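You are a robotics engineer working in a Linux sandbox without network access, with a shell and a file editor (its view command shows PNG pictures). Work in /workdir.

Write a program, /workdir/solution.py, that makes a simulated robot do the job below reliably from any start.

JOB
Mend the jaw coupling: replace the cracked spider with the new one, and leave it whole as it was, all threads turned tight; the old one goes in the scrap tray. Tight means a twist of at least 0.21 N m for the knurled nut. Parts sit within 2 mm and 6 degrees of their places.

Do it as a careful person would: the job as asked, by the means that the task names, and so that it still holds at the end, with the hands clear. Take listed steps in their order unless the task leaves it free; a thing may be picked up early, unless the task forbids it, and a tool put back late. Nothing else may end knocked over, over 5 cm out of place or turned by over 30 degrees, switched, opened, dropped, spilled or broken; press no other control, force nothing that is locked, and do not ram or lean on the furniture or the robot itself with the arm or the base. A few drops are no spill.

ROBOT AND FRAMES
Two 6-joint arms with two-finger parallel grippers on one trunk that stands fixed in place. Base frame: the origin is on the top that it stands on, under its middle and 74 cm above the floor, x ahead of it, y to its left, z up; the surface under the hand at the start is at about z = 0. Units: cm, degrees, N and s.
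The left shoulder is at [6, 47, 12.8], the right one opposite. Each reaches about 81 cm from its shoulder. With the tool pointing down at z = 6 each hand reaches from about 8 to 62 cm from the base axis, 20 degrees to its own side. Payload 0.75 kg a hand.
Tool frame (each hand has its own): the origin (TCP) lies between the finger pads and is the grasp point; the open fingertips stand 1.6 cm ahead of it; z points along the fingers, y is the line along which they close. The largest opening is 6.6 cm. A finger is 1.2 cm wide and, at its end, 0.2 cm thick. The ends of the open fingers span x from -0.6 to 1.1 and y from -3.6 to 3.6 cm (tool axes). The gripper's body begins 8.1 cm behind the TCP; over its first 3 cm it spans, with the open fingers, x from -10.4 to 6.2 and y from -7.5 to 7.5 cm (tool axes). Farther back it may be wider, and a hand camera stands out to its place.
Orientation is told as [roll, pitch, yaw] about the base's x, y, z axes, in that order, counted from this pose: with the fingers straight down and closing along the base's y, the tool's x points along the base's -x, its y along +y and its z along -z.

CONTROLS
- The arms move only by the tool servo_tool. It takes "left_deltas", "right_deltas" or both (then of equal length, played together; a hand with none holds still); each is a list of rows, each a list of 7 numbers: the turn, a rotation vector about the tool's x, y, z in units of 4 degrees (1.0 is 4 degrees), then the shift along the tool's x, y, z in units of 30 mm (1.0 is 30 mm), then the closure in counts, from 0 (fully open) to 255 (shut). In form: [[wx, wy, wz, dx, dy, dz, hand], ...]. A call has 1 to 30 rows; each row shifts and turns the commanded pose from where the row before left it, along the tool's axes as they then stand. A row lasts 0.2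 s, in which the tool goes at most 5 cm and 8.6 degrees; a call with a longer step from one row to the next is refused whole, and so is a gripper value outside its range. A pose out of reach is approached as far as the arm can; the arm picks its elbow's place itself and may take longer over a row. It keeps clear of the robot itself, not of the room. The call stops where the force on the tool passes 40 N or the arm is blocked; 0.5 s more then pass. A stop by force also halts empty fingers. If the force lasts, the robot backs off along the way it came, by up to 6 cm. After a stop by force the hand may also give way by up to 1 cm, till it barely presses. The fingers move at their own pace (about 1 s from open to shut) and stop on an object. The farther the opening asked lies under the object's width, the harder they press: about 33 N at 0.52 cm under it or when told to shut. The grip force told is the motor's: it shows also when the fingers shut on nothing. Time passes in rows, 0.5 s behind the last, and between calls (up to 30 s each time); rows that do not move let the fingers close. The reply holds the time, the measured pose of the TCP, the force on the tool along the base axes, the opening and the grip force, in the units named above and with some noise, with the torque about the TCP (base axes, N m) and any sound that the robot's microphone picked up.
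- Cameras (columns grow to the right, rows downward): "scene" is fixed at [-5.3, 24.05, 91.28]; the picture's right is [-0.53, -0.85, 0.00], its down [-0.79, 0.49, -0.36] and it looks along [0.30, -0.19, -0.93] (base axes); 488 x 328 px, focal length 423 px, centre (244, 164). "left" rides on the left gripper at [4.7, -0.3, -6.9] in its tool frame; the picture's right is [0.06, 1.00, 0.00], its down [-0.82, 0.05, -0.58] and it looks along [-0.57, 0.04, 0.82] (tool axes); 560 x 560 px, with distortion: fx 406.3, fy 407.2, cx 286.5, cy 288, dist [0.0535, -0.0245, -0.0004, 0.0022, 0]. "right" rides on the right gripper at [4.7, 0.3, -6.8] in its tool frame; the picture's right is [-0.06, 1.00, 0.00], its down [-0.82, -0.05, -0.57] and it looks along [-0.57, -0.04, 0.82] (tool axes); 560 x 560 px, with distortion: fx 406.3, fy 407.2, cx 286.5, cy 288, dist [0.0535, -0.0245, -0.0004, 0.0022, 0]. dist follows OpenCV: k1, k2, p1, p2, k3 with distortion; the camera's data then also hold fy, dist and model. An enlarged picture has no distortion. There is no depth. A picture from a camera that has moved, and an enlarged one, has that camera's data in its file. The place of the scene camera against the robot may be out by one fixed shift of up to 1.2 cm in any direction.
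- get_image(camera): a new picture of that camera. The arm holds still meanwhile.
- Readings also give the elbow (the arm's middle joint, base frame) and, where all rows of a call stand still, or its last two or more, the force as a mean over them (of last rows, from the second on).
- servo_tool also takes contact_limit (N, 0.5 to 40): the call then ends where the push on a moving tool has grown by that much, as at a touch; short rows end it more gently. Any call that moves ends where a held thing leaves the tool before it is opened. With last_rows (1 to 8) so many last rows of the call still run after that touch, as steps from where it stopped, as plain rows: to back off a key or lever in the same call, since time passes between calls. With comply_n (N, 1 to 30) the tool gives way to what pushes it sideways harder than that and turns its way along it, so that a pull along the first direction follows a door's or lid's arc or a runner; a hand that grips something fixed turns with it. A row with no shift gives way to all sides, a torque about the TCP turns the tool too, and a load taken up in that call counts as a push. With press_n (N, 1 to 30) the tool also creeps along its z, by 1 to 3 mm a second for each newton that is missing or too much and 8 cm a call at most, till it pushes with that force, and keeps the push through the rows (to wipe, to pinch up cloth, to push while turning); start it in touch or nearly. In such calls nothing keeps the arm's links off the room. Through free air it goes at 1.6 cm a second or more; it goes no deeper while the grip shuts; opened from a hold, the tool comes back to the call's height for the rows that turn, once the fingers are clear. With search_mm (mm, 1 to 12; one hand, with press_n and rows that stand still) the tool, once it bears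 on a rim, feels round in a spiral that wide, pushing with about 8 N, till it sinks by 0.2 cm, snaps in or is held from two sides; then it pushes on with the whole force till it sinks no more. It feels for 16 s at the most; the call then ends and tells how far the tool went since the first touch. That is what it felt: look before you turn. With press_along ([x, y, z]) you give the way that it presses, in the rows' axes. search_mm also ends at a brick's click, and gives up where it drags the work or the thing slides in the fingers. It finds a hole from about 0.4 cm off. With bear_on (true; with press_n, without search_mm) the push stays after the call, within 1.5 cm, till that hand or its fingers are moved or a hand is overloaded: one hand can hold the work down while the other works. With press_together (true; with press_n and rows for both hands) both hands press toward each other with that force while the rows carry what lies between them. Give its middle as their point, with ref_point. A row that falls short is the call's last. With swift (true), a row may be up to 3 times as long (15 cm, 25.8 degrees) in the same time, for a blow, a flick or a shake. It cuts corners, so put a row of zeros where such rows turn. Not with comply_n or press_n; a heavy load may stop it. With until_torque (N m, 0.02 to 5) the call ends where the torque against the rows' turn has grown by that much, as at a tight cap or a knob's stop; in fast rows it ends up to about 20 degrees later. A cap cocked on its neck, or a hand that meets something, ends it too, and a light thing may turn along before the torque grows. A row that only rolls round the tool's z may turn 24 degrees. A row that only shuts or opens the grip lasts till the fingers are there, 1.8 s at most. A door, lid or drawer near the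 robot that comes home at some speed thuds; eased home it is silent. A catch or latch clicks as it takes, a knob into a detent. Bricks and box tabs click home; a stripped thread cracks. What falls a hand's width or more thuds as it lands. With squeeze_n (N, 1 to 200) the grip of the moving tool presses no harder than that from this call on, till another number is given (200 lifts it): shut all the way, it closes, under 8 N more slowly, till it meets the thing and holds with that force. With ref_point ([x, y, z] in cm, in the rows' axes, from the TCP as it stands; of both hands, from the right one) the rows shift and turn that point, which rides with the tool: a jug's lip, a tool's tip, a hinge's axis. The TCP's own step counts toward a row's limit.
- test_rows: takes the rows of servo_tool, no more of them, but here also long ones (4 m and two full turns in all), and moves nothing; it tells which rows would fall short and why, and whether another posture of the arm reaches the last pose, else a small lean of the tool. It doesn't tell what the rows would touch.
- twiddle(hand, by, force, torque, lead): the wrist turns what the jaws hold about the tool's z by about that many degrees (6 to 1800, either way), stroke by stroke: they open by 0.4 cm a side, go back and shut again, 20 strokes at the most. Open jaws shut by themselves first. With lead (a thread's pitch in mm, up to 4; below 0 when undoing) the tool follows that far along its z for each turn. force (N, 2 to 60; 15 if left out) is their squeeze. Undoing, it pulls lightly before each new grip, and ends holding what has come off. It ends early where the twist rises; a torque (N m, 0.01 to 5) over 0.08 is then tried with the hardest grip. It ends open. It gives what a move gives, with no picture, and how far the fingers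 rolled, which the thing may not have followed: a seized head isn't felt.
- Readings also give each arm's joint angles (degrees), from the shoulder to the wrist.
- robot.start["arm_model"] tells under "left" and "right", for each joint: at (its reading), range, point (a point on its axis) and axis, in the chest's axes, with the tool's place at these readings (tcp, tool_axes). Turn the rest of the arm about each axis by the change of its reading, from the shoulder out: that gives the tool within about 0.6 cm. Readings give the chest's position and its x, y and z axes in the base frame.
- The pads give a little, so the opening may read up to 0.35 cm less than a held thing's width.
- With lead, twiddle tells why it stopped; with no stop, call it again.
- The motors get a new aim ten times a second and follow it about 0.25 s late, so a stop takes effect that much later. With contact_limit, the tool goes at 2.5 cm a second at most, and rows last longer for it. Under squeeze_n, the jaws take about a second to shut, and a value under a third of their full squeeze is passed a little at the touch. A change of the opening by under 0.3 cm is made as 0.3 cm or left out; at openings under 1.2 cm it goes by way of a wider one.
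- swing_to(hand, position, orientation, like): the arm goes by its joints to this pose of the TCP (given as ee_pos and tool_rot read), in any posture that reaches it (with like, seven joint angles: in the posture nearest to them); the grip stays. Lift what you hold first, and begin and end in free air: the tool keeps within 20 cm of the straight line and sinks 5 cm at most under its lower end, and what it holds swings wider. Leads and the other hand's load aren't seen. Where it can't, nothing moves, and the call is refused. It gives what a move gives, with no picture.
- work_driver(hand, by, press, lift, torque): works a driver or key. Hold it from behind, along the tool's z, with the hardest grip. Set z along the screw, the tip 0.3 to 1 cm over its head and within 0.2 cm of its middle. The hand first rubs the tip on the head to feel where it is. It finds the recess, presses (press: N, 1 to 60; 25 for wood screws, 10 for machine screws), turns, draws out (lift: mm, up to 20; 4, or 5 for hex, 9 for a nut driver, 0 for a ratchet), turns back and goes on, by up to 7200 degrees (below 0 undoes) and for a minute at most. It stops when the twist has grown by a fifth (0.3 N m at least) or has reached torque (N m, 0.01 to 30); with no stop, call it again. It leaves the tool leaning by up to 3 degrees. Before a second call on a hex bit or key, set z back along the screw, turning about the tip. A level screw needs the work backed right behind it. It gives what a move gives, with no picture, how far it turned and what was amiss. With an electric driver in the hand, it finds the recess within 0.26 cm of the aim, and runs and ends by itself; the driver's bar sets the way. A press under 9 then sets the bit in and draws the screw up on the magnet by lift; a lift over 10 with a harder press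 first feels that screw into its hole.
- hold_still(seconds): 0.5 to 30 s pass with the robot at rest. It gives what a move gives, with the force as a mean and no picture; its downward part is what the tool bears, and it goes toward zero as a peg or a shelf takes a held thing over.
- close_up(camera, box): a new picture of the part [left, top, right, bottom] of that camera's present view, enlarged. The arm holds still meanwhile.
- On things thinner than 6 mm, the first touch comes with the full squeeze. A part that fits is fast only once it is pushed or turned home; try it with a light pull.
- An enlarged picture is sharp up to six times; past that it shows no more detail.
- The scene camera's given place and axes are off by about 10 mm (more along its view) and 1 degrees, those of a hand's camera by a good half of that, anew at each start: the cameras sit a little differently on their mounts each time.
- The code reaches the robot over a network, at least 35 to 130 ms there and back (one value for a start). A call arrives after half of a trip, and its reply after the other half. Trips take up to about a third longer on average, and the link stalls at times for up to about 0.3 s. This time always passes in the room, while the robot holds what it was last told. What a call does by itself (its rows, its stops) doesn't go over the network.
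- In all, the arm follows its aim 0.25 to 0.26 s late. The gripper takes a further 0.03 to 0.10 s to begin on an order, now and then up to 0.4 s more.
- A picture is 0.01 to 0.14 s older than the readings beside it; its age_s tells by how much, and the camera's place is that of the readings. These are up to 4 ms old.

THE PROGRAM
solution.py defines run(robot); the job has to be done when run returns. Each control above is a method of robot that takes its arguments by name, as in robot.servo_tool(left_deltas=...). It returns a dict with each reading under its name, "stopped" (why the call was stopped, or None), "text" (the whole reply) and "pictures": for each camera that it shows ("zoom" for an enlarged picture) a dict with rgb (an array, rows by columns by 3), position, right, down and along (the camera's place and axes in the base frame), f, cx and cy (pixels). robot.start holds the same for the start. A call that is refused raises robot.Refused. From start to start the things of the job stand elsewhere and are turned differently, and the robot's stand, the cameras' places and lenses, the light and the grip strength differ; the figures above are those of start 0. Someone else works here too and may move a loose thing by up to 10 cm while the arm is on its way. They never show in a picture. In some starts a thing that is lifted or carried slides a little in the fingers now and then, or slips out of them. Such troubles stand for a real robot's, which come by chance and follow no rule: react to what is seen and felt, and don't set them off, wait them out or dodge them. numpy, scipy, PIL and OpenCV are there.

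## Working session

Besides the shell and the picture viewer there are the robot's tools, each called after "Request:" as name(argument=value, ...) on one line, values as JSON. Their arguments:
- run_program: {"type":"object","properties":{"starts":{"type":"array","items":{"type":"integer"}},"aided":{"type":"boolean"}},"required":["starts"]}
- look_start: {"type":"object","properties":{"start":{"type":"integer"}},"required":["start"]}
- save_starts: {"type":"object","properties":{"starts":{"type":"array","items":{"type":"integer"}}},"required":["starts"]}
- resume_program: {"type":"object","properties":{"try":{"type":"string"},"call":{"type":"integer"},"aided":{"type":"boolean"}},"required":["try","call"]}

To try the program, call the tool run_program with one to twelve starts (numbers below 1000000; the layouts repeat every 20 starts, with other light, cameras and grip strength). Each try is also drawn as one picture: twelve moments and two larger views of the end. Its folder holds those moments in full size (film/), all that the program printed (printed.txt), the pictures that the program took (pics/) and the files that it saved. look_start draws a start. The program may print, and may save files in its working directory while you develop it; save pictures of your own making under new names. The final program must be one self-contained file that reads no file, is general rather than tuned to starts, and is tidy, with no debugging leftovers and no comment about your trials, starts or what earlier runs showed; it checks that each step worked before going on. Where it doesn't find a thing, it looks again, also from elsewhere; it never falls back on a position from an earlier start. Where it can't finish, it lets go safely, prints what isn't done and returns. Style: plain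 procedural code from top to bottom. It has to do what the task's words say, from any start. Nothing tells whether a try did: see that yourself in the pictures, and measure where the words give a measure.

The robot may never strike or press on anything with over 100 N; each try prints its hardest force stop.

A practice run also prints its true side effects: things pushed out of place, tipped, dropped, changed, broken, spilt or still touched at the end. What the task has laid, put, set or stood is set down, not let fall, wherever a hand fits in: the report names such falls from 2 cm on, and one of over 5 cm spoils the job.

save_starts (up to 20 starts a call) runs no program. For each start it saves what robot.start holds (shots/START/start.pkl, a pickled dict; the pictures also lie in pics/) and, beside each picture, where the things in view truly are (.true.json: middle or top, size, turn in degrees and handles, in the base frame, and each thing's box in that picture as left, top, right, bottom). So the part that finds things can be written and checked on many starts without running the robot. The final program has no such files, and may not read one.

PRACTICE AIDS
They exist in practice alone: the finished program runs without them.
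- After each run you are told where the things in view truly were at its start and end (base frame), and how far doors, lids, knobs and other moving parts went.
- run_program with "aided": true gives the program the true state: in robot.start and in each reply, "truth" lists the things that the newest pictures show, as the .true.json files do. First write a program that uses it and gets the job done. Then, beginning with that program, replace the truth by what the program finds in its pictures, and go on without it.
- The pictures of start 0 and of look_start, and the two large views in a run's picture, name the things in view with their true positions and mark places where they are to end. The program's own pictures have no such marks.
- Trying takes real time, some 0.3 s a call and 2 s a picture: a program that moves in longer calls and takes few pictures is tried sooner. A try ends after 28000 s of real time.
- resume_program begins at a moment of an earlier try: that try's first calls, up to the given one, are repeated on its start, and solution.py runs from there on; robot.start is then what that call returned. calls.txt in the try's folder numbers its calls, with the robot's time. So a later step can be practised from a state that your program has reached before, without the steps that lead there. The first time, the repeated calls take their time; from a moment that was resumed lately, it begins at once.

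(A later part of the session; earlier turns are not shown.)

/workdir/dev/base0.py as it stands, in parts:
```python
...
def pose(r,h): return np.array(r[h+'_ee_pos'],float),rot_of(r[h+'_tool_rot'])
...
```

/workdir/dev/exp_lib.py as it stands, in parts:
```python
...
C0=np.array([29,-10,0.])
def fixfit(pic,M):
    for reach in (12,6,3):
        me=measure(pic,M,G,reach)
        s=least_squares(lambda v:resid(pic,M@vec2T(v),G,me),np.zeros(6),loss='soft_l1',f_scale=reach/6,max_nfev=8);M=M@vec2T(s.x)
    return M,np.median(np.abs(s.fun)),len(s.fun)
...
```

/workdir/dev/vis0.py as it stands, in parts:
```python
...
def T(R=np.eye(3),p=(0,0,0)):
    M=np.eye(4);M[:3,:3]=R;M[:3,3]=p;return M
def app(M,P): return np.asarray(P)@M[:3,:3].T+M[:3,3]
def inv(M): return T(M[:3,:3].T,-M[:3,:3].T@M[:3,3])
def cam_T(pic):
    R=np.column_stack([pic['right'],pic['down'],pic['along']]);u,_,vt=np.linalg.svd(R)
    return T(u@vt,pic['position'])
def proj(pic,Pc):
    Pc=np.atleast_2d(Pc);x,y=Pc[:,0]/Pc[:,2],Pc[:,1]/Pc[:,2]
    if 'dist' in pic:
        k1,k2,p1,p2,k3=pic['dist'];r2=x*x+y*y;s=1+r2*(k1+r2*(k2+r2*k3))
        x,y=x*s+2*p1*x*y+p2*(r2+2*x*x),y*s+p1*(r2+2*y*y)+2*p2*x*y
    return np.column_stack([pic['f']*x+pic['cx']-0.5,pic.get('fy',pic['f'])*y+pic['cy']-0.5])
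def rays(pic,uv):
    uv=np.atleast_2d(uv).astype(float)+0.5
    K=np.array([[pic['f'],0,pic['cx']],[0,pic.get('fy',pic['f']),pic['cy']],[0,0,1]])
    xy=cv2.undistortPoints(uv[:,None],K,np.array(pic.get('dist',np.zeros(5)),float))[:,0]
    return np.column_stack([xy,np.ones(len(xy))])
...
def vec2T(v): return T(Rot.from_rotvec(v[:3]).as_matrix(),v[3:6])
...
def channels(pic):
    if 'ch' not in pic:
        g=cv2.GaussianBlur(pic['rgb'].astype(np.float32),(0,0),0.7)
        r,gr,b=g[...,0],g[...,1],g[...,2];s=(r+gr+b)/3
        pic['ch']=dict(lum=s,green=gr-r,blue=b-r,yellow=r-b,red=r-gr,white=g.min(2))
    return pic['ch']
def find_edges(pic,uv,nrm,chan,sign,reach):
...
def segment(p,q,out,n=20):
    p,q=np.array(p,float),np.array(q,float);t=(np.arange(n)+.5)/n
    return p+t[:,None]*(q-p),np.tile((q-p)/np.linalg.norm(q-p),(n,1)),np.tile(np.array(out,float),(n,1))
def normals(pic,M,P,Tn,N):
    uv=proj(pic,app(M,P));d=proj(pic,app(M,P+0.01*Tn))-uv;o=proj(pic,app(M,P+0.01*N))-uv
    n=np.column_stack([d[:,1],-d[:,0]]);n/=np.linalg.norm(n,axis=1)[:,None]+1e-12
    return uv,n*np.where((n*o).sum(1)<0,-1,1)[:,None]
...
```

```bash
cd /workdir; cat dev/ba2.py; cat dev/exp_lib.py; cat solution.py; cat dev/showrec.py dev/mont.py
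```

```text
exec(open('/workdir/dev/vis0.py').read())
rec=[r for r in pickle.load(open('/workdir/runs/006_start6/rec.pkl','rb')) if r['tag']=='view']
c=np.array([29,-10,0.])
names='a zp b zg rh rn zn bx rb zb'.split()
g0=np.array([6.5,0.8,3.5,4.8,2.6,1.42,12.3,5.5,0.62,0.95])
def hidden(cam,P,r,z0,z1):
    h=np.zeros(len(P),bool)
    for z in np.linspace(z0,z1,8):
        t=(z-cam[2])/(P[:,2]-cam[2]+1e-9);Q=cam+t[:,None]*(P-cam)
        h|=(t<0.999)&(t>0)&(np.hypot(Q[:,0],Q[:,1])<r)
    return h
def hidbox(cam,P,r,z0,z1):
    h=np.zeros(len(P),bool)
    for z in np.linspace(z0,z1,8):
        t=(z-cam[2])/(P[:,2]-cam[2]+1e-9);Q=cam+t[:,None]*(P-cam)
        h|=(t<0.999)&(t>0)&(np.abs(Q[:,:2]).max(1)<r)
    return h
def model(g,cam):
    a,zp,b,zg,rh,rn,zn,bx,rb,zb=g;E=[]
    for n in ([1,0],[0,1],[-1,0],[0,-1]):
        n=np.array(n+[0.]);t=np.array([-n[1],n[0],0])
        z=0 if cam@n>6.5 else zp
        if cam@n<=6.5: E.append((segment(a*n-5.8*t+[0,0,z],a*n+5.8*t+[0,0,z],n,24),'lum',-1,'plate'))
        z=zp if cam@n>3.5 else zg
        if cam@n<=3.5: E.append((segment(b*n-2.9*t+[0,0,z],b*n+2.9*t+[0,0,z],n,16),'green',1,'block'))
        E.append((circle(rb,zb,16,bx*(n+t)),'lum',1,'bolt'))
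    E.append((circle(rh,11.1),'white',1,'hub'))
    E.append((circle(rn,zn),'yellow',1,'nut'))
    return E
def visible(pic,cam,P,name,uv):
    v=np.ones(len(P),bool)
    if name in('plate','bolt','block'): v&=~hidden(cam,P,2.9,5,11.1)&~hidden(cam,P,1.6,11.1,12.3)
    if name in('plate','bolt'): v&=~hidbox(cam,P,3.7,1.2,4.8)
    if name=='hub': v&=~hidden(cam,P,1.6,11.2,12.3)
    if name=='nut': v&=(P[:,:2]*(cam[:2]-P[:,:2])).sum(1)<0
    dark=cv2.dilate(cv2.morphologyEx((channels(pic)['lum']<24).astype(np.uint8),cv2.MORPH_OPEN,np.ones((9,9))),np.ones((13,13)))
    v&=map_coordinates(dark,[uv[:,1],uv[:,0]],order=0,mode='nearest')==0
    return v
def measure(pic,M,g,reach):
    cam=inv(M)[:3,3];out=[]
    for (P,Tn,N),ch,sg,name in model(g,cam):
        uv,n=normals(pic,M,P,Tn,N)
        off,s=find_edges(pic,uv,n,ch,sg,reach)
        out.append((uv+off[:,None]*n,n,(s>4)&visible(pic,cam,P,name,uv),name))
    return cam,out
def resid(pic,M,g,meas):
    cam,out=meas
    return np.concatenate([((proj(pic,app(M,e[0][0]))-q)*n).sum(1)[ok] for e,(q,n,ok,_) in zip(model(g,cam),out)])
Ms=[]
for r in rec:
    pic=r['pic'];C=cam_T(pic);C[:3,3]-=c+[1.0,-1.3,0]
    best=None
    for dx in (-.6,0,.6):
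      for dy in (-.6,0,.6):
        M=inv(T(p=[dx,dy,0])@C)
        for reach in (25,15,8,4):
            me=measure(pic,M,g0,reach)
            s=least_squares(lambda v:resid(pic,M@vec2T(v),g0,me),np.zeros(6),loss='soft_l1',f_scale=reach/6,max_nfev=8);M=M@vec2T(s.x)
        sc=(np.abs(s.fun)<2).sum()
        if best is None or sc>best[0]: best=(sc,M)
    Ms.append(best[1])
g=g0.copy()
for reach in (8,5,3,3):
    me=[measure(r['pic'],M,g,reach) for r,M in zip(rec,Ms)]
    def f(v):
        gg=v[:len(g)]
        return np.concatenate([resid(r['pic'],M@vec2T(v[len(g)+6*i:len(g)+6*i+6]),gg,m) for i,(r,M,m) in enumerate(zip(rec,Ms,me))])
    s=least_squares(f,np.r_[g,np.zeros(6*len(rec))],loss='soft_l1',f_scale=0.5,max_nfev=6)
    g=s.x[:len(g)];Ms=[M@vec2T(s.x[len(g)+6*i:len(g)+6*i+6]) for i,M in enumerate(Ms)]
    print(dict(zip(names,g.round(3).tolist())),np.median(np.abs(s.fun)))
ims=[]
for r,M,m in zip(rec,Ms,me):
    C=T(p=c)@inv(M);Cr=cam_T(r['pic'])
    print(np.round(r['r']['right_tool_rot']),(C[:3,3]-Cr[:3,3]).round(2),np.degrees(Rot.from_matrix(C[:3,:3]@Cr[:3,:3].T).as_rotvec()).round(2))
    im=r['pic']['rgb'].copy()
    for e,(q,n,ok,_) in zip(model(g,m[0]),m[1]):
        for p,o in zip(proj(r['pic'],app(M,e[0][0])),ok):
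            if o: cv2.circle(im,tuple(int(round(x)) for x in p),1,(255,0,255),-1)
    ims.append(im)
pickle.dump((g,Ms),open('/workdir/dev/ba2.pkl','wb'))
cv2.imwrite('/workdir/pics/t.png',np.hstack([ims[1],ims[6],ims[14]])[...,::-1])
src=open('/workdir/dev/ba2.py').read()
exec(open('/workdir/dev/vis0.py').read())
exec(src[src.index("names='a"):src.index('Ms=[]')])
G,_,XC=pickle.load(open('/workdir/dev/ba4.pkl','rb'))
C0=np.array([29,-10,0.])
def fixfit(pic,M):
    for reach in (12,6,3):
        me=measure(pic,M,G,reach)
        s=least_squares(lambda v:resid(pic,M@vec2T(v),G,me),np.zeros(6),loss='soft_l1',f_scale=reach/6,max_nfev=8);M=M@vec2T(s.x)
    return M,np.median(np.abs(s.fun)),len(s.fun)
def readT(a):
    p,R=pose(a.r,a.h);return T(R,p)
def settle(a,goal,tol=0.05,n=8,tag=None):
    for k in range(n):
        M=readT(a);e=goal[:3,3]-M[:3,3];w=Rot.from_matrix(goal[:3,:3]@M[:3,:3].T).as_rotvec()
        if np.abs(e[:2]).max()<tol and abs(e[2])<2*tol: break
        a.go(a.cp+e*0.8,Rot.from_rotvec(w*0.3).as_matrix()@a.cR,step=0.5)
    M=readT(a);e=goal[:3,3]-M[:3,3]
    if tag: print(tag,'settle',k,e.round(2),np.degrees(Rot.from_matrix(goal[:3,:3]@M[:3,:3].T).as_rotvec()).round(1))
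def tell(r,tag,h='right'):
    print(tag,r['time'],r[h+'_ee_pos'],r[h+'_tool_rot'],'F',r[h+'_ft_force'],'T',r[h+'_torque'],'op',r[h+'_opening'],r[h+'_finger_force'],r['stopped'],extra_text(r))
def resync(a,r):
    a.r=r;a.cp,a.cR=pose(r,a.h)
def truth(robot,names=('knurled nut',)):
    t=robot.get_image(camera='scene')['truth']
    print('   truth',[(x['name'],x['centre'],x['yaw'],x['tilt']) for x in t if x['name'] in names])
exec(open('/workdir/dev/exp_lib.py').read())
def run(robot):
    a=Arm(robot,'right');a.g=255;a.cp=np.array([29.19,-10.12,17.04])
    E=pickle.load(open('/workdir/dev/E6.pkl','rb'))
    a.cR=(inv(E)@T(R0))[:3,:3]
    ALL=('upper coupling hub','cracked spider')
    def goto(p,yaw=0,tag=None,fine=True,step=1.0,pitch=0,**kw):
        g=inv(E)@T(Rw(0,pitch,yaw),p);a.go(g[:3,3],g[:3,:3],step=step,**kw)
        if fine: settle(a,g,n=4,tag=tag)
        tell(a.r,tag)
    goto(C0+[0,0,18],0,'up',fine=False)
    goto([27,-24,18],0,'park',fine=False)
    goto([27,-24,5.5],0,'park',fine=False)
    a.go(a.cp+[0,0,-3],step=0.2,contact_limit=6,tag='down');truth(robot,ALL)
    a.go(g=0,extra=4,tag='open');resync(a,a.r);a.go(a.cp+[0,0,4],g=0);snap(robot,a,tag='hub table');truth(robot,ALL)
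    goto([19,-24,6],0,'hubside',fine=False,pitch=-20);snap(robot,a,tag='hub side')
    goto([25,-24,17],0,'up',fine=False)
    goto(C0+[0,0,16],0,'over');snap(robot,a,tag='spider');snap(robot,a,box=[170,50,390,270],tag='spider z')
    goto(C0+[0,0,14],30,'over');snap(robot,a,tag='spider')
    goto(C0+[0,0,9.3],30,'at sp',step=0.4);snap(robot,a,tag='at sp')
    a.go(g=255,extra=6,tag='grip',squeeze_n=15);snap(robot,a,tag='grip sp')
    for k in range(3):
        a.go(a.cp+[0,0,2.3],step=0.2,tag='lift');truth(robot,ALL)
    snap(robot,a,tag='sp up')
    goto([27.8,7,16],30,'tray',fine=False)
    goto([27.8,7,4],30,'tray',fine=False)
    a.go(a.cp+[0,0,-3],step=0.2,contact_limit=6,tag='down');truth(robot,ALL)
    a.go(g=0,extra=4,tag='open');resync(a,a.r);a.go(a.cp+[0,0,4],g=0);snap(robot,a,tag='sp tray');truth(robot,ALL)
    goto([27.8,5,18],0,'tray',fine=False)
    for d,yaw,pitch in (([0,0,16],0,0),([0,0,18],0,25),([-5,0,16],0,0),([-8,0,12],0,-20),([0,0,18],45,0),([0,-5,16],90,0),([0,-8,12],90,-20)):
        goto(C0+d,yaw,'v',fine=False,pitch=pitch,extra=2);pic=snap(robot,a,tag='bare')
        u,v=proj(pic,app(inv(E@readT(a)@XC),C0+[0,0,9.3]))[0]
        snap(robot,a,box=[int(u-105),int(max(v-105,0)),int(u+105),int(max(v-105,0)+210)],tag='bare z')
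    goto(C0+[0,-8,18],0,'v',fine=False)
    save()
import pickle,sys,cv2,numpy as np
rec=pickle.load(open(sys.argv[1]+'/rec.pkl','rb'))
cols=int(sys.argv[2]);sz=int(sys.argv[3]);sel=[int(x) for x in sys.argv[4:]] or range(len(rec))
ims=[]
for i in sel:
    im=rec[i]['pic']['rgb'];im=cv2.resize(im,(sz,sz*im.shape[0]//im.shape[1]),interpolation=cv2.INTER_AREA);im=np.vstack([im,np.zeros((sz-im.shape[0],sz,3),np.uint8)])
    cv2.putText(im,f"{i} {rec[i]['tag']}",(3,14),0,0.45,(255,0,255),1);ims.append(im)
while len(ims)%cols: ims.append(ims[0]*0)
cv2.imwrite('/workdir/pics/t.png',np.vstack([np.hstack(ims[i:i+cols]) for i in range(0,len(ims),cols)])[...,::-1])
import sys
from PIL import Image, ImageDraw
def mont(fs,out='/workdir/pics/t.png',cols=3,size=None):
    ims=[Image.open(f).convert('RGB') for f in fs]
    if size: ims=[im.resize((size,int(size*im.size[1]/im.size[0])),Image.LANCZOS) for im in ims]
    w=max(i.size[0] for i in ims);h=max(i.size[1] for i in ims)
    cols=min(cols,len(ims))
    W=Image.new('RGB',(w*cols,h*((len(ims)+cols-1)//cols)))
    for k,(im,f) in enumerate(zip(ims,fs)):
        W.paste(im,((k%cols)*w,(k//cols)*h));ImageDraw.Draw(W).text(((k%cols)*w+3,(k//cols)*h+3),f.split('/')[-1],fill=(255,0,255))
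    W.save(out)
if __name__=='__main__':
    cols=int(sys.argv[1]);size=int(sys.argv[2]) or None
    mont(sys.argv[3:],cols=cols,size=size)
```

```bash
cd /workdir; python dev/showrec.py runs/009_start6 4 380; python - <<'E'
import pickle
for run in ('006','009','010'):
    rec=pickle.load(open(f'/workdir/runs/{run}_start6/rec.pkl','rb'))
    print(run,[(i,r['tag']) for i,r in enumerate(rec)])
E
```

```text
006 [(0, 'fing0'), (1, 'fingz0'), (2, 'fing60'), (3, 'fing120'), (4, 'fingz120'), (5, 'fing180'), (6, 'fing255'), (7, 'fingz255'), (8, 'view'), (9, 'view'), (10, 'view'), (11, 'view'), (12, 'view'), (13, 'view'), (14, 'view'), (15, 'view'), (16, 'view'), (17, 'view'), (18, 'view'), (19, 'view'), (20, 'view'), (21, 'view'), (22, 'view'), (23, 'viewz')]
009 [(0, 'grip nut'), (1, 'nut up'), (2, 'nut side'), (3, 'nut table'), (4, 'no nut'), (5, 'no nut z'), (6, 'at hub'), (7, 'grip hub'), (8, 'hub up')]
010 [(0, 'hub table'), (1, 'hub side'), (2, 'spider'), (3, 'spider z'), (4, 'spider'), (5, 'at sp'), (6, 'grip sp'), (7, 'sp up'), (8, 'sp tray'), (9, 'bare'), (10, 'bare z'), (11, 'bare'), (12, 'bare z'), (13, 'bare'), (14, 'bare z'), (15, 'bare'), (16, 'bare z'), (17, 'bare'), (18, 'bare z'), (19, 'bare'), (20, 'bare z'), (21, 'bare'), (22, 'bare z')]
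```

View /workdir/pics/t.png

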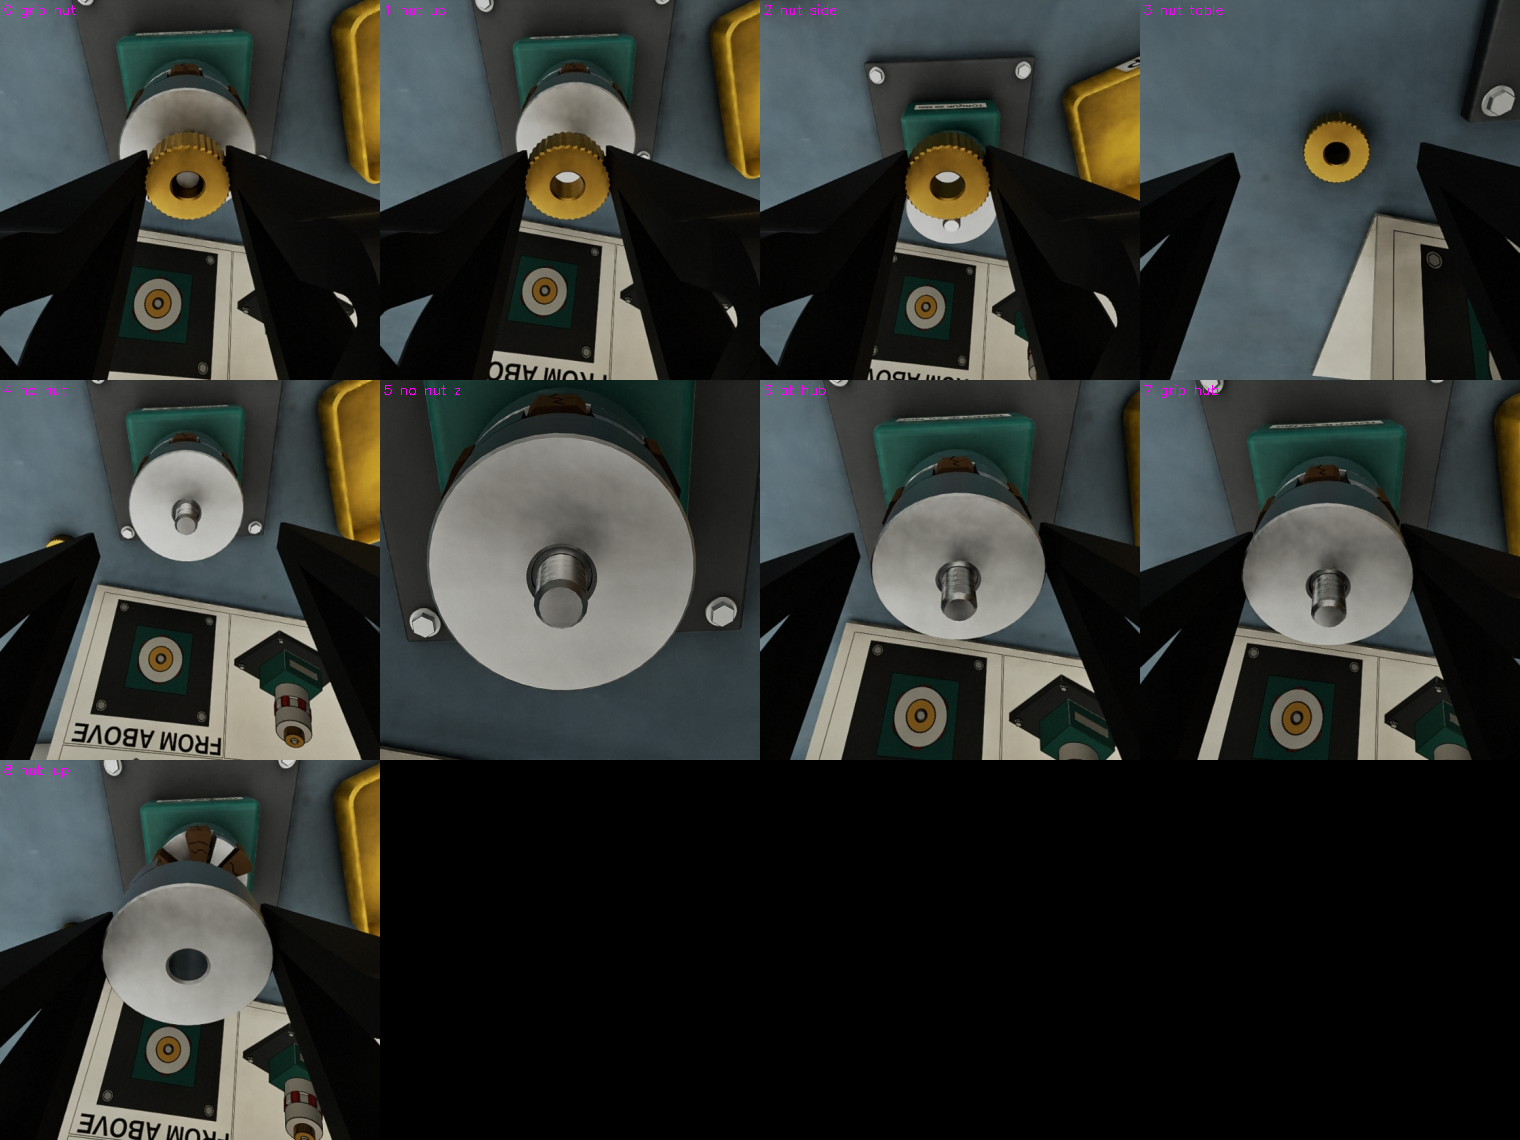

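View /workdir/start0/pics/000_scene.png

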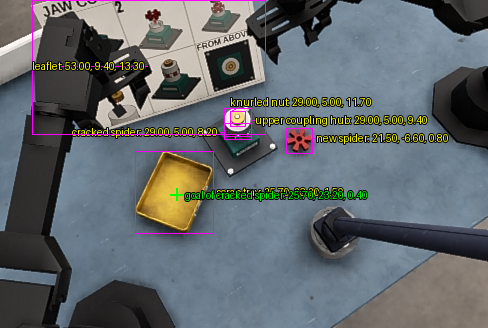

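```bash
cd /workdir; python dev/showrec.py runs/010_start6 4 380 0 1 2 3 5 6 7 8 9 10 12 16
```

```text
(no output)
```

View /workdir/pics/t.png

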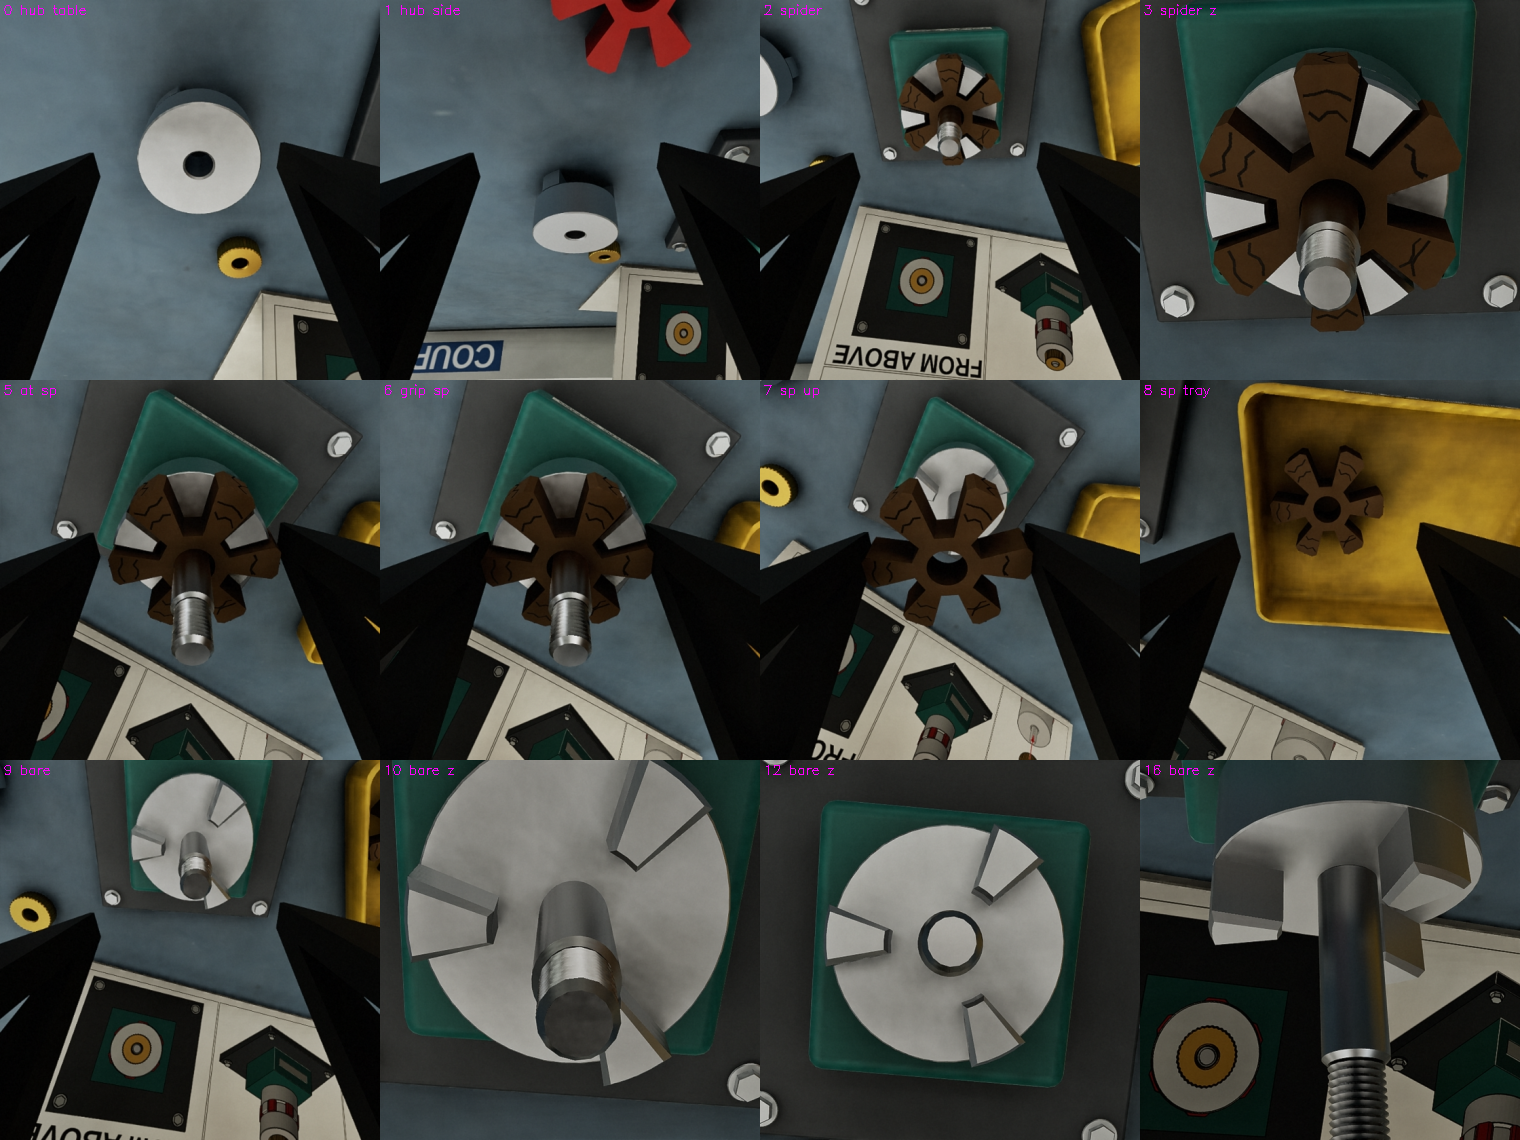

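```bash
cd /workdir; python - <<'E'
import pickle,cv2,numpy as np
rec=pickle.load(open('runs/006_start6/rec.pkl','rb'))
ims=[]
for i in (0,3,5):
    im=rec[i]['pic']['rgb'].astype(float);im=(255*(im/255)**0.45).astype(np.uint8);ims.append(im);print(rec[i]['r']['right_opening'])
print({k:v for k,v in rec[0]['pic'].items() if k!='rgb'});print(rec[1]['pic']['rgb'].shape)
cv2.imwrite('pics/t.png',np.hstack(ims)[...,::-1])
E
cat dev/fing1.py | head -60
```

```text
6.6
3.5
1.89
{'position': array([ 28.78, -34.73,  23.41]), 'right': array([ 0.0525,  0.9985, -0.0173]), 'down': array([ 0.9826, -0.0486,  0.1793]), 'along': array([ 0.1781, -0.0265, -0.9836]), 'f': 406.3, 'cx': 286.5, 'cy': 288.0, 'fy': 407.2, 'dist': array([ 0.0535, -0.0245, -0.0004,  0.0022,  0.    ]), 'model': 'radial', 'age_s': 0.034}
(560, 560, 3)
exec(open('/workdir/dev/vis0.py').read())
rec=[r for r in pickle.load(open('/workdir/runs/006_start6/rec.pkl','rb')) if r['tag'].startswith('fing')]
for r in rec:
    pic=r['pic'];lum=channels(pic)['lum'];m=(cv2.resize(lum,None,fx=4,fy=4,interpolation=cv2.INTER_CUBIC)<50).astype(np.uint8)
    cs,_=cv2.findContours(m,cv2.RETR_EXTERNAL,cv2.CHAIN_APPROX_NONE)
    print(r['tag'],r['r']['right_opening'],pic['f'],pic['cx'],pic['cy'])
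    for cc in cs:
        if cv2.contourArea(cc)>50000: print('   ',((cv2.approxPolyDP(cc,4,True)[:,0]+0.5)/4-0.5).round(1).tolist()[:14])
```

View /workdir/pics/t.png

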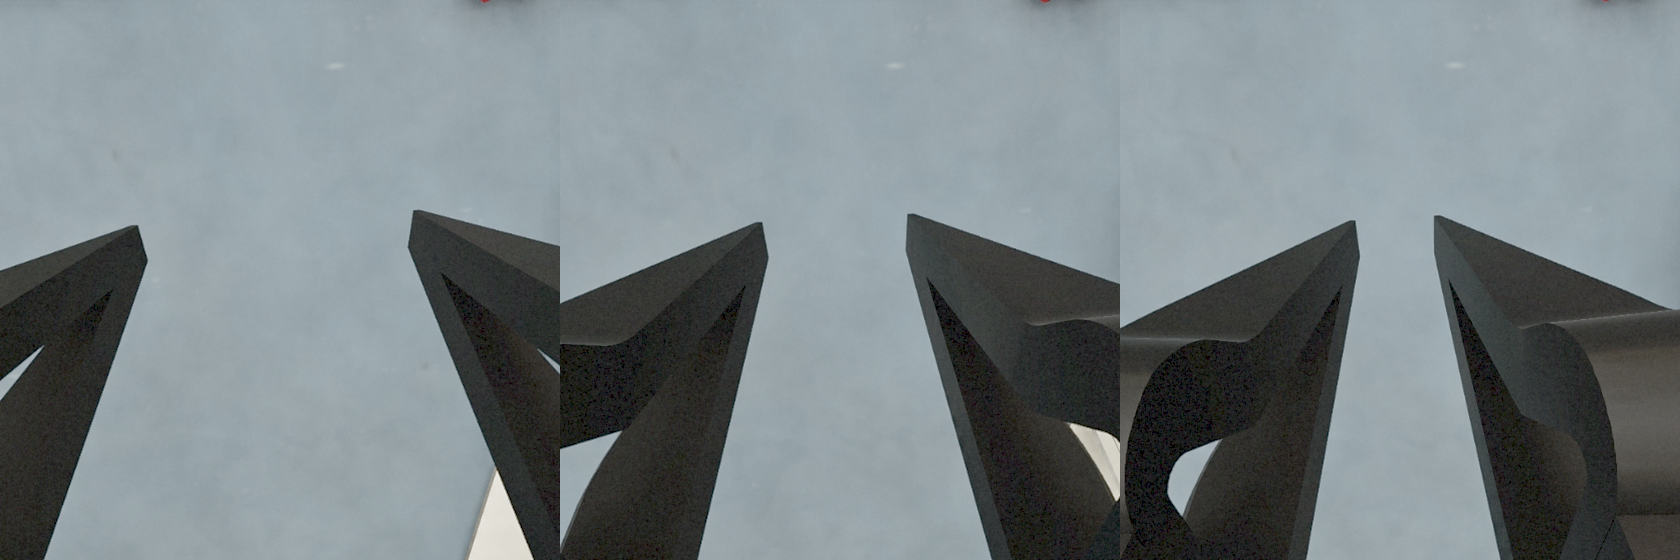

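```bash
cd /workdir; cat > dev/fing2.py <<'E'
exec(open('/workdir/dev/vis0.py').read())
rec=[r for r in pickle.load(open('/workdir/runs/006_start6/rec.pkl','rb')) if r['tag'] in('fing0','fing60','fing120','fing180')]
G,_,XC=pickle.load(open('/workdir/dev/ba4.pkl','rb'))
print(XC.round(3))
# init by triangulating
def model(g,w):
    A=np.array([g[0],0,g[1]]);B=np.array([g[2],0,g[3]]);B2=np.array([g[4],0,-3.5]);A1=np.array([g[5],g[6],1.2]);C=np.array([g[7],g[8],-1.5])
    E=[]
    for s in (1,-1):
        m=np.array([1,s,1]);o=np.array([0,s*w/2,0])
        for p,q,n,k in ((A+(B-A)*.15,B+(A-B)*.15,[0,-s,0],8),(B+(B2-B)*.05,B2,[0,-s,0],30),(A1,C,[1,0,0.3],20)):
            E.append(segment(p*m+o,q*m+o,n,k))
    return [np.vstack(x) for x in zip(*E)]
# coarse init of long edges from picture 120
pic=rec[2]['pic']
def hit(uv,y):
    d=rays(pic,uv)@XC[:3,:3].T;return XC[:3,3]+d*((y-XC[1,3])/d[:,1])[:,None]
print(hit([[347,254],[433,559]],1.75),hit([[208,258],[138,559]],-1.75))
g=np.array([.87,1.55,-.18,1.63,-1.3,0.95,0.2,1.7,1.2])
X=XC.copy()
for r in rec:
    lum=channels(r['pic'])['lum'];m=(lum<45).astype(np.uint8)
    cs,_=cv2.findContours(m,cv2.RETR_EXTERNAL,cv2.CHAIN_APPROX_NONE)
    r['pts']=np.vstack([c[:,0] for c in cs if cv2.contourArea(c)>5000]).astype(float)
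from scipy.spatial import cKDTree
def f0(v):
    o=[]
    for r in rec:
        P,Tn,N=model(v,r['r']['right_opening']);uv,n=normals(r['pic'],inv(X),P,Tn,N)
        ok=(uv[:,0]>3)&(uv[:,0]<556)&(uv[:,1]<556)
        d,i=cKDTree(r['pts']).query(uv);o.append(((uv-r['pts'][i])*n).sum(1)*ok)
    return np.concatenate(o)
s=least_squares(f0,g,loss='soft_l1',diff_step=1e-3);g=s.x;print(g.round(3),np.median(abs(s.fun)))
for reach in (10,5,3):
    me=[]
    for r in rec:
        P,Tn,N=model(g,r['r']['right_opening']);uv,n=normals(r['pic'],inv(X),P,Tn,N)
        off,st=find_edges(r['pic'],uv,n,'lum',-1,reach);me.append((uv+off[:,None]*n,n,st>10))
    def f(v):
        XX=vec2T([v[9],0,v[10],0,v[11],0])@X
        return np.concatenate([((proj(r['pic'],app(inv(XX),model(v[:9],r['r']['right_opening']+v[12])[0]))-q)*n).sum(1)[ok] for r,(q,n,ok) in zip(rec,me)]+[[v[12]*1000]])
    s=least_squares(f,np.r_[g,0,0,0,0],loss='soft_l1',f_scale=.5);v=s.x;g=v[:9];X=vec2T([v[9],0,v[10],0,v[11],0])@X
    print(g.round(3),np.degrees(v[9:11]).round(2),v[11:].round(3),np.median(abs(s.fun)),len(s.fun))
print(X.round(4))
pickle.dump((g,X),open('/workdir/dev/fing2.pkl','wb'))
for r,(q,n,ok) in zip(rec,me):
    e=((proj(r['pic'],app(inv(X),model(g,r['r']['right_opening'])[0]))-q)*n).sum(1)
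    print(r['tag'],[round(float(np.median(e[a:b][ok[a:b]])),2) for a,b in ((0,8),(8,38),(38,58),(58,66),(66,96),(96,116))])
E
python dev/fing2.py
```

```text
[[-0.032 -0.826 -0.563  4.971]
 [ 0.999 -0.033 -0.008  0.294]
 [-0.012 -0.563  0.826 -7.44 ]
 [ 0.     0.     0.     1.   ]]
[[-0.08974775  1.75        1.36975933]
 [-0.06135829  1.75       -5.38212336]] [[-0.16872665 -1.75        1.54655071]
 [-0.7731341  -1.75       -5.00624008]]
[ 0.085  1.487 -0.082  1.724 -0.737  0.969  0.222  1.589  1.144] 1.8095582126828778
[-12.382  19.596  -0.26    1.819  -0.873   0.92    0.311   1.505   1.348] [-0.49  0.76] [-0.003  0.101] 0.32642909238139234 444
[-1.2382000e+01 -5.3809805e+04 -1.5600000e-01  1.3020000e+00
 -9.2400000e-01  9.3000000e-01  3.3900000e-01  1.4670000e+00
  1.5040000e+00] [0.42 0.23] [-0.001  0.001] 0.25097896889938276 333
[-1.2382000e+01 -5.3778663e+04 -5.2400000e-01 -8.3800000e-01
 -8.9800000e-01  9.3800000e-01  3.1700000e-01  1.4540000e+00
  1.5410000e+00] [0.64 0.24] [-0.004  0.   ] 0.1764769463330392 291
[[-5.3700e-02 -8.2480e-01 -5.6280e-01  4.9636e+00]
 [ 9.9860e-01 -4.5300e-02 -2.8800e-02  4.6780e-01]
 [-1.7000e-03 -5.6360e-01  8.2610e-01 -7.4352e+00]
 [ 0.0000e+00  0.0000e+00  0.0000e+00  1.0000e+00]]
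fing0 [nan, -0.44, 0.03, nan, -1.73, -0.03]
fing60 [nan, 1.38, -0.0, nan, 0.39, -0.01]
fing120 [nan, 1.54, 0.07, nan, 1.13, 0.05]
fing180 [nan, 2.03, -0.1, nan, 1.48, -0.02]
numpy/_core/fromnumeric.py:3860: RuntimeWarning: Mean of empty slice.
  return _methods._mean(a, axis=axis, dtype=dtype,
numpy/_core/_methods.py:144: RuntimeWarning: invalid value encountered in scalar divide
  ret = ret.dtype.type(ret / rcount)
```

```bash
cd /workdir; cat > dev/fing2.py <<'E'
exec(open('/workdir/dev/vis0.py').read())
rec=[r for r in pickle.load(open('/workdir/runs/006_start6/rec.pkl','rb')) if r['tag'] in('fing0','fing60','fing120','fing180')]
G,_,XC=pickle.load(open('/workdir/dev/ba4.pkl','rb'))
data=[]
for r in rec:
    pic=r['pic'];lum=channels(pic)['lum'];m=(lum<48).astype(np.uint8);m[:100]=0
    cs,_=cv2.findContours(m,cv2.RETR_EXTERNAL,cv2.CHAIN_APPROX_NONE)
    for c in cs:
        if cv2.contourArea(c)<5000: continue
        c=c[:,0].astype(float);s=1 if c[:,0].mean()>290 else -1
        top=c[c[:,1].argmin()];B=c[(-s*c[:,0]).argmax()];B=c[c[:,0]==B[0]].mean(0)
        low=c[c[:,1]>=558];low=low[(-s*low[:,0]).argmax()]
        o=c[(np.abs(c[:,0]-top[0]-s*100)<1)];o=o[o[:,1].argmin()]
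        for k,(p,q,t0,t1,n) in enumerate(((top,B,.25,.75,8),(B,low,.05,.95,30),(top,o,.1,1,15))):
            t=np.linspace(t0,t1,n)[:,None];uv=p+t*(q-p);d=(q-p)/np.linalg.norm(q-p);nr=np.array([d[1],-d[0]])
            if k<2: nr*=np.sign(nr[0]*-s)
            else: nr*=np.sign(-nr[1])
            nr=np.tile(nr,(n,1));off,st=find_edges(pic,uv,nr,'lum',-1,9 if k else 6)
            data.append((k,s,r['r']['right_opening'],rays(pic,(uv+off[:,None]*nr)[st>10])))
def lines(g):
    return [(np.array([.87,0,g[0]]),np.array([-.18,0,g[1]])),(np.array([g[2],g[3],1.0]),np.array([g[4],g[5],-4.5])),(np.array([g[6],g[7],1.0]),np.array([g[8],g[9],-1.5]))]
def f(v,full=False):
    X=vec2T([v[10],0,v[11],0,v[12],0])@XC;L=lines(v);o=[]
    for k,s,w,d in data:
        p,q=[app(inv(X),x*[1,s,1]+[0,s*w/2,0]) for x in L[k]];n=np.cross(p,q);n/=np.linalg.norm(n[:2]);o.append(d@n*406)
    return o if full else np.concatenate(o)
s=least_squares(f,[1.55,1.63,-.2,0,-.7,0,.95,.3,1.5,1.4,0,0,0],loss='soft_l1',f_scale=.3);v=s.x
print(v[:10].round(3),np.degrees(v[10:12]).round(2),v[12].round(3),np.median(abs(s.fun)))
print([(k,s_,w,round(float(np.median(e)),2)) for (k,s_,w,d),e in zip(data,f(v,True))])
X=vec2T([v[10],0,v[11],0,v[12],0])@XC;print(X.round(4))
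pickle.dump((lines(v),X),open('/workdir/dev/fing2.pkl','wb'))
print(np.sqrt(np.diag(np.linalg.inv(s.jac.T@s.jac)))*0.2)
E
python dev/fing2.py
```

```text
[ 1.606  1.606 -0.362  0.055 -2.397  0.62   0.957  0.462  1.441  1.574] [0.22 1.18] 0.017 0.12392758785636038
[(0, -1, 6.6, 0.07), (1, -1, 6.6, 0.05), (2, -1, 6.6, 0.08), (0, 1, 6.6, -0.04), (1, 1, 6.6, 0.2), (2, 1, 6.6, -0.1), (0, -1, 4.99, 0.11), (1, -1, 4.99, 0.18), (2, -1, 4.99, -0.01), (0, 1, 4.99, -0.14), (1, 1, 4.99, -0.1), (2, 1, 4.99, -0.16), (0, -1, 3.5, -0.2), (1, -1, 3.5, -0.14), (2, -1, 3.5, -0.18), (0, 1, 3.5, 0.18), (1, 1, 3.5, 0.14), (2, 1, 3.5, -0.08), (0, -1, 1.89, -0.17), (1, -1, 1.89, 0.01), (2, -1, 1.89, -0.3), (0, 1, 1.89, 0.01), (1, 1, 1.89, -0.08), (2, 1, 1.89, -0.13)]
[[-0.053  -0.8249 -0.5628  4.9631]
 [ 0.9986 -0.0483 -0.0233  0.4424]
 [-0.008  -0.5632  0.8263 -7.4385]
 [ 0.      0.      0.      1.    ]]
[0.00906257 0.01051953 0.00646423 0.00237981 0.00527454 0.00193073
 0.00510259 0.01347709 0.00677377 0.01670539 0.00020785 0.00024243
 0.00047616]
```

```bash
cd /workdir; cat > dev/sp1.py <<'E'
exec(open('/workdir/dev/exp_lib.py').read())
rec=pickle.load(open('/workdir/runs/010_start6/rec.pkl','rb'))
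E=pickle.load(open('/workdir/dev/E6.pkl','rb'))
print(G.round(3))
r=rec[2];p,R=pose(r['r'],'right');C=E@T(R,p)@XC
M=inv(T(p=-C0)@C)
def model(g,cam,old=model): return [e for e in old(g,cam) if e[3] in('plate','bolt','block')]
M,res,n=fixfit(r['pic'],M);print(res,n)
Z=inv(cam_T(rec[3]['pic']))@cam_T(r['pic'])@M
S=130;xs=(np.arange(840)-420)/S
X,Y=np.meshgrid(xs,xs);uv=proj(rec[3]['pic'],app(Z,np.column_stack([Y.ravel(),X.ravel(),np.full(X.size,8.9)]))).astype(np.float32)
im=cv2.remap(rec[3]['pic']['rgb'],uv[:,0].reshape(X.shape),uv[:,1].reshape(X.shape),cv2.INTER_CUBIC)
im=(255*(im/255)**0.55).astype(np.uint8)
for k in np.arange(-3,3.1,.5):
    c=int(420+k*S);im[c,::4]=(0,255,255);im[::4,c]=(0,255,255)
cv2.imwrite('/workdir/pics/t.png',im[...,::-1])
E
python dev/sp1.py
```

```text
[ 6.575  0.802  3.601  4.288  2.68   1.44  12.332  5.628  0.59   1.062]
0.16490375684770195 95
```

View /workdir/pics/t.png

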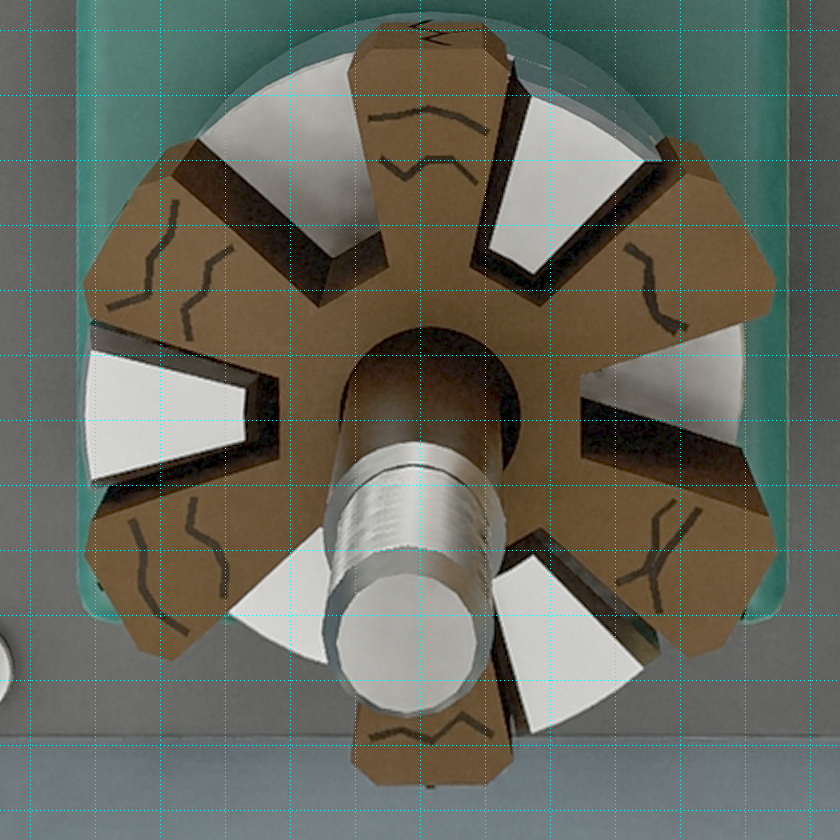

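```bash
cd /workdir; cat > dev/col1.py <<'E'
exec(open('/workdir/dev/vis0.py').read())
import json,glob
ims=[]
for n in range(20):
    s=pickle.load(open(f'/workdir/shots/{n}/start.pkl','rb'))
    tr={t['name']:t for t in (lambda j:j if isinstance(j,list) else j['things'])(json.load(open(glob.glob(f'/workdir/shots/{n}/**/*scene*.true.json',recursive=True)[0])))}
    if n==0: print(tr.get('leaflet'))
    out=[]
    for c in ('scene','left','right'):
        im=s['pictures'][c]['rgb'];hsv=cv2.cvtColor(cv2.GaussianBlur(im,(0,0),1).astype(np.float32)/255,cv2.COLOR_RGB2HSV)
        def st(h0,h1,s0):
            m=((hsv[...,0]-h0)%360<h1-h0)&(hsv[...,1]>s0)&(hsv[...,2]>.15)
            if m.sum()<40: return '-'
            q=np.median(hsv[m],0) if h0>0 else np.median(np.column_stack([(hsv[m][:,0]+180)%360-180,hsv[m][:,1:]]),0)
            return '%d/%d/%d'%(q[0],q[1]*100,q[2]*100)
        out.append(' '.join([st(185,240,.1),st(140,185,.45),st(30,60,.6),st(-20,15,.55)]))
    L=tr.get('leaflet');print(n,' | '.join(out))
    ims.append(cv2.resize(s['pictures']['scene']['rgb'],(320,215),interpolation=cv2.INTER_AREA))
cv2.imwrite('/workdir/pics/t.png',np.vstack([np.hstack(ims[i:i+5]) for i in range(0,20,5)])[...,::-1])
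E
python dev/col1.py
```

```text
{'name': 'leaflet', 'centre': [53.0, 9.4, 13.3], 'size': [42.0, 19.3, 26.5], 'yaw': -103.0, 'tilt': 0, 'foot_top_z': [0.0, 26.5], 'box': [32, 0, 265, 134]}
0 208/22/55 171/52/20 41/70/72 1/64/54 | 206/30/44 170/67/20 42/74/57 - | 205/27/52 174/55/28 42/68/66 1/84/25
1 206/24/52 170/51/24 42/73/71 1/64/60 | 203/21/38 167/59/20 40/77/58 1/86/22 | 205/22/53 170/58/24 38/72/63 1/85/30
2 210/34/46 182/54/20 44/69/57 -2/62/51 | 210/24/43 173/58/20 40/75/69 - | 210/30/46 178/61/23 39/70/56 0/86/21
3 213/31/46 181/51/18 41/71/58 -2/64/46 | 211/32/40 179/54/22 40/76/60 0/87/22 | 214/28/54 179/55/24 37/70/66 0/74/30
4 206/20/63 170/56/21 41/72/80 1/67/55 | 208/26/38 169/69/17 40/77/56 - | 208/25/50 170/62/20 35/68/43 1/69/60
5 206/29/54 176/59/23 43/76/65 0/62/59 | 205/33/39 175/64/19 43/77/56 1/84/21 | 208/27/50 176/60/22 39/71/53 0/65/61
6 192/18/39 160/51/19 40/77/59 2/71/45 | 193/19/41 - - - | 197/21/36 165/58/21 40/80/43 2/83/23
7 210/23/67 171/51/22 46/65/82 0/59/41 | 208/22/68 172/55/26 44/69/82 - | 208/22/60 174/59/22 41/66/57 1/63/72
8 207/27/47 173/69/21 40/78/63 1/80/49 | 205/23/43 167/64/19 41/76/65 1/85/26 | 202/21/56 170/55/24 37/66/51 2/63/70
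9 210/20/63 166/52/21 43/68/83 0/61/61 | 208/24/67 - 43/76/72 - | 209/23/60 172/57/22 35/69/56 1/85/32
10 202/14/50 163/58/21 38/80/72 2/73/69 | 192/14/42 157/60/18 36/82/60 2/89/27 | 207/14/45 164/53/23 32/73/49 2/87/28
11 201/19/65 160/49/25 42/73/86 2/65/67 | 192/12/48 160/55/23 40/77/73 - | 199/18/50 163/58/19 36/71/59 3/82/30
12 205/21/48 164/60/18 39/78/60 1/70/34 | 204/21/39 167/56/22 39/79/63 2/85/29 | 203/25/55 169/58/23 38/70/61 1/70/68
13 202/12/54 159/52/17 41/69/78 3/60/49 | 202/22/45 167/61/19 42/73/69 1/86/25 | 200/15/61 165/55/25 43/67/77 3/66/62
14 205/24/44 171/68/20 40/78/60 1/76/42 | 207/21/44 170/55/23 41/76/67 - | 205/19/41 169/58/22 34/75/38 2/70/50
15 207/11/49 151/51/17 38/76/84 3/66/70 | 198/12/47 159/56/21 39/78/73 6/73/25 | 199/13/63 164/51/30 42/67/86 4/64/83
16 200/22/65 167/51/30 46/71/80 2/64/68 | 202/24/47 168/56/24 42/68/59 2/84/28 | 200/22/57 167/59/23 37/68/57 2/83/33
17 206/20/63 163/52/20 40/72/89 1/66/64 | 204/24/37 169/53/22 39/79/55 1/88/20 | 207/21/49 170/59/24 34/74/45 1/88/25
18 189/12/47 152/48/16 39/77/75 4/65/45 | 196/16/40 162/59/18 41/78/62 - | 192/11/42 160/57/25 33/75/45 4/74/55
19 196/22/44 166/62/20 41/80/60 3/68/63 | 192/18/30 161/51/21 39/82/56 1/91/20 | 192/16/39 163/56/22 37/77/53 3/74/51
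```

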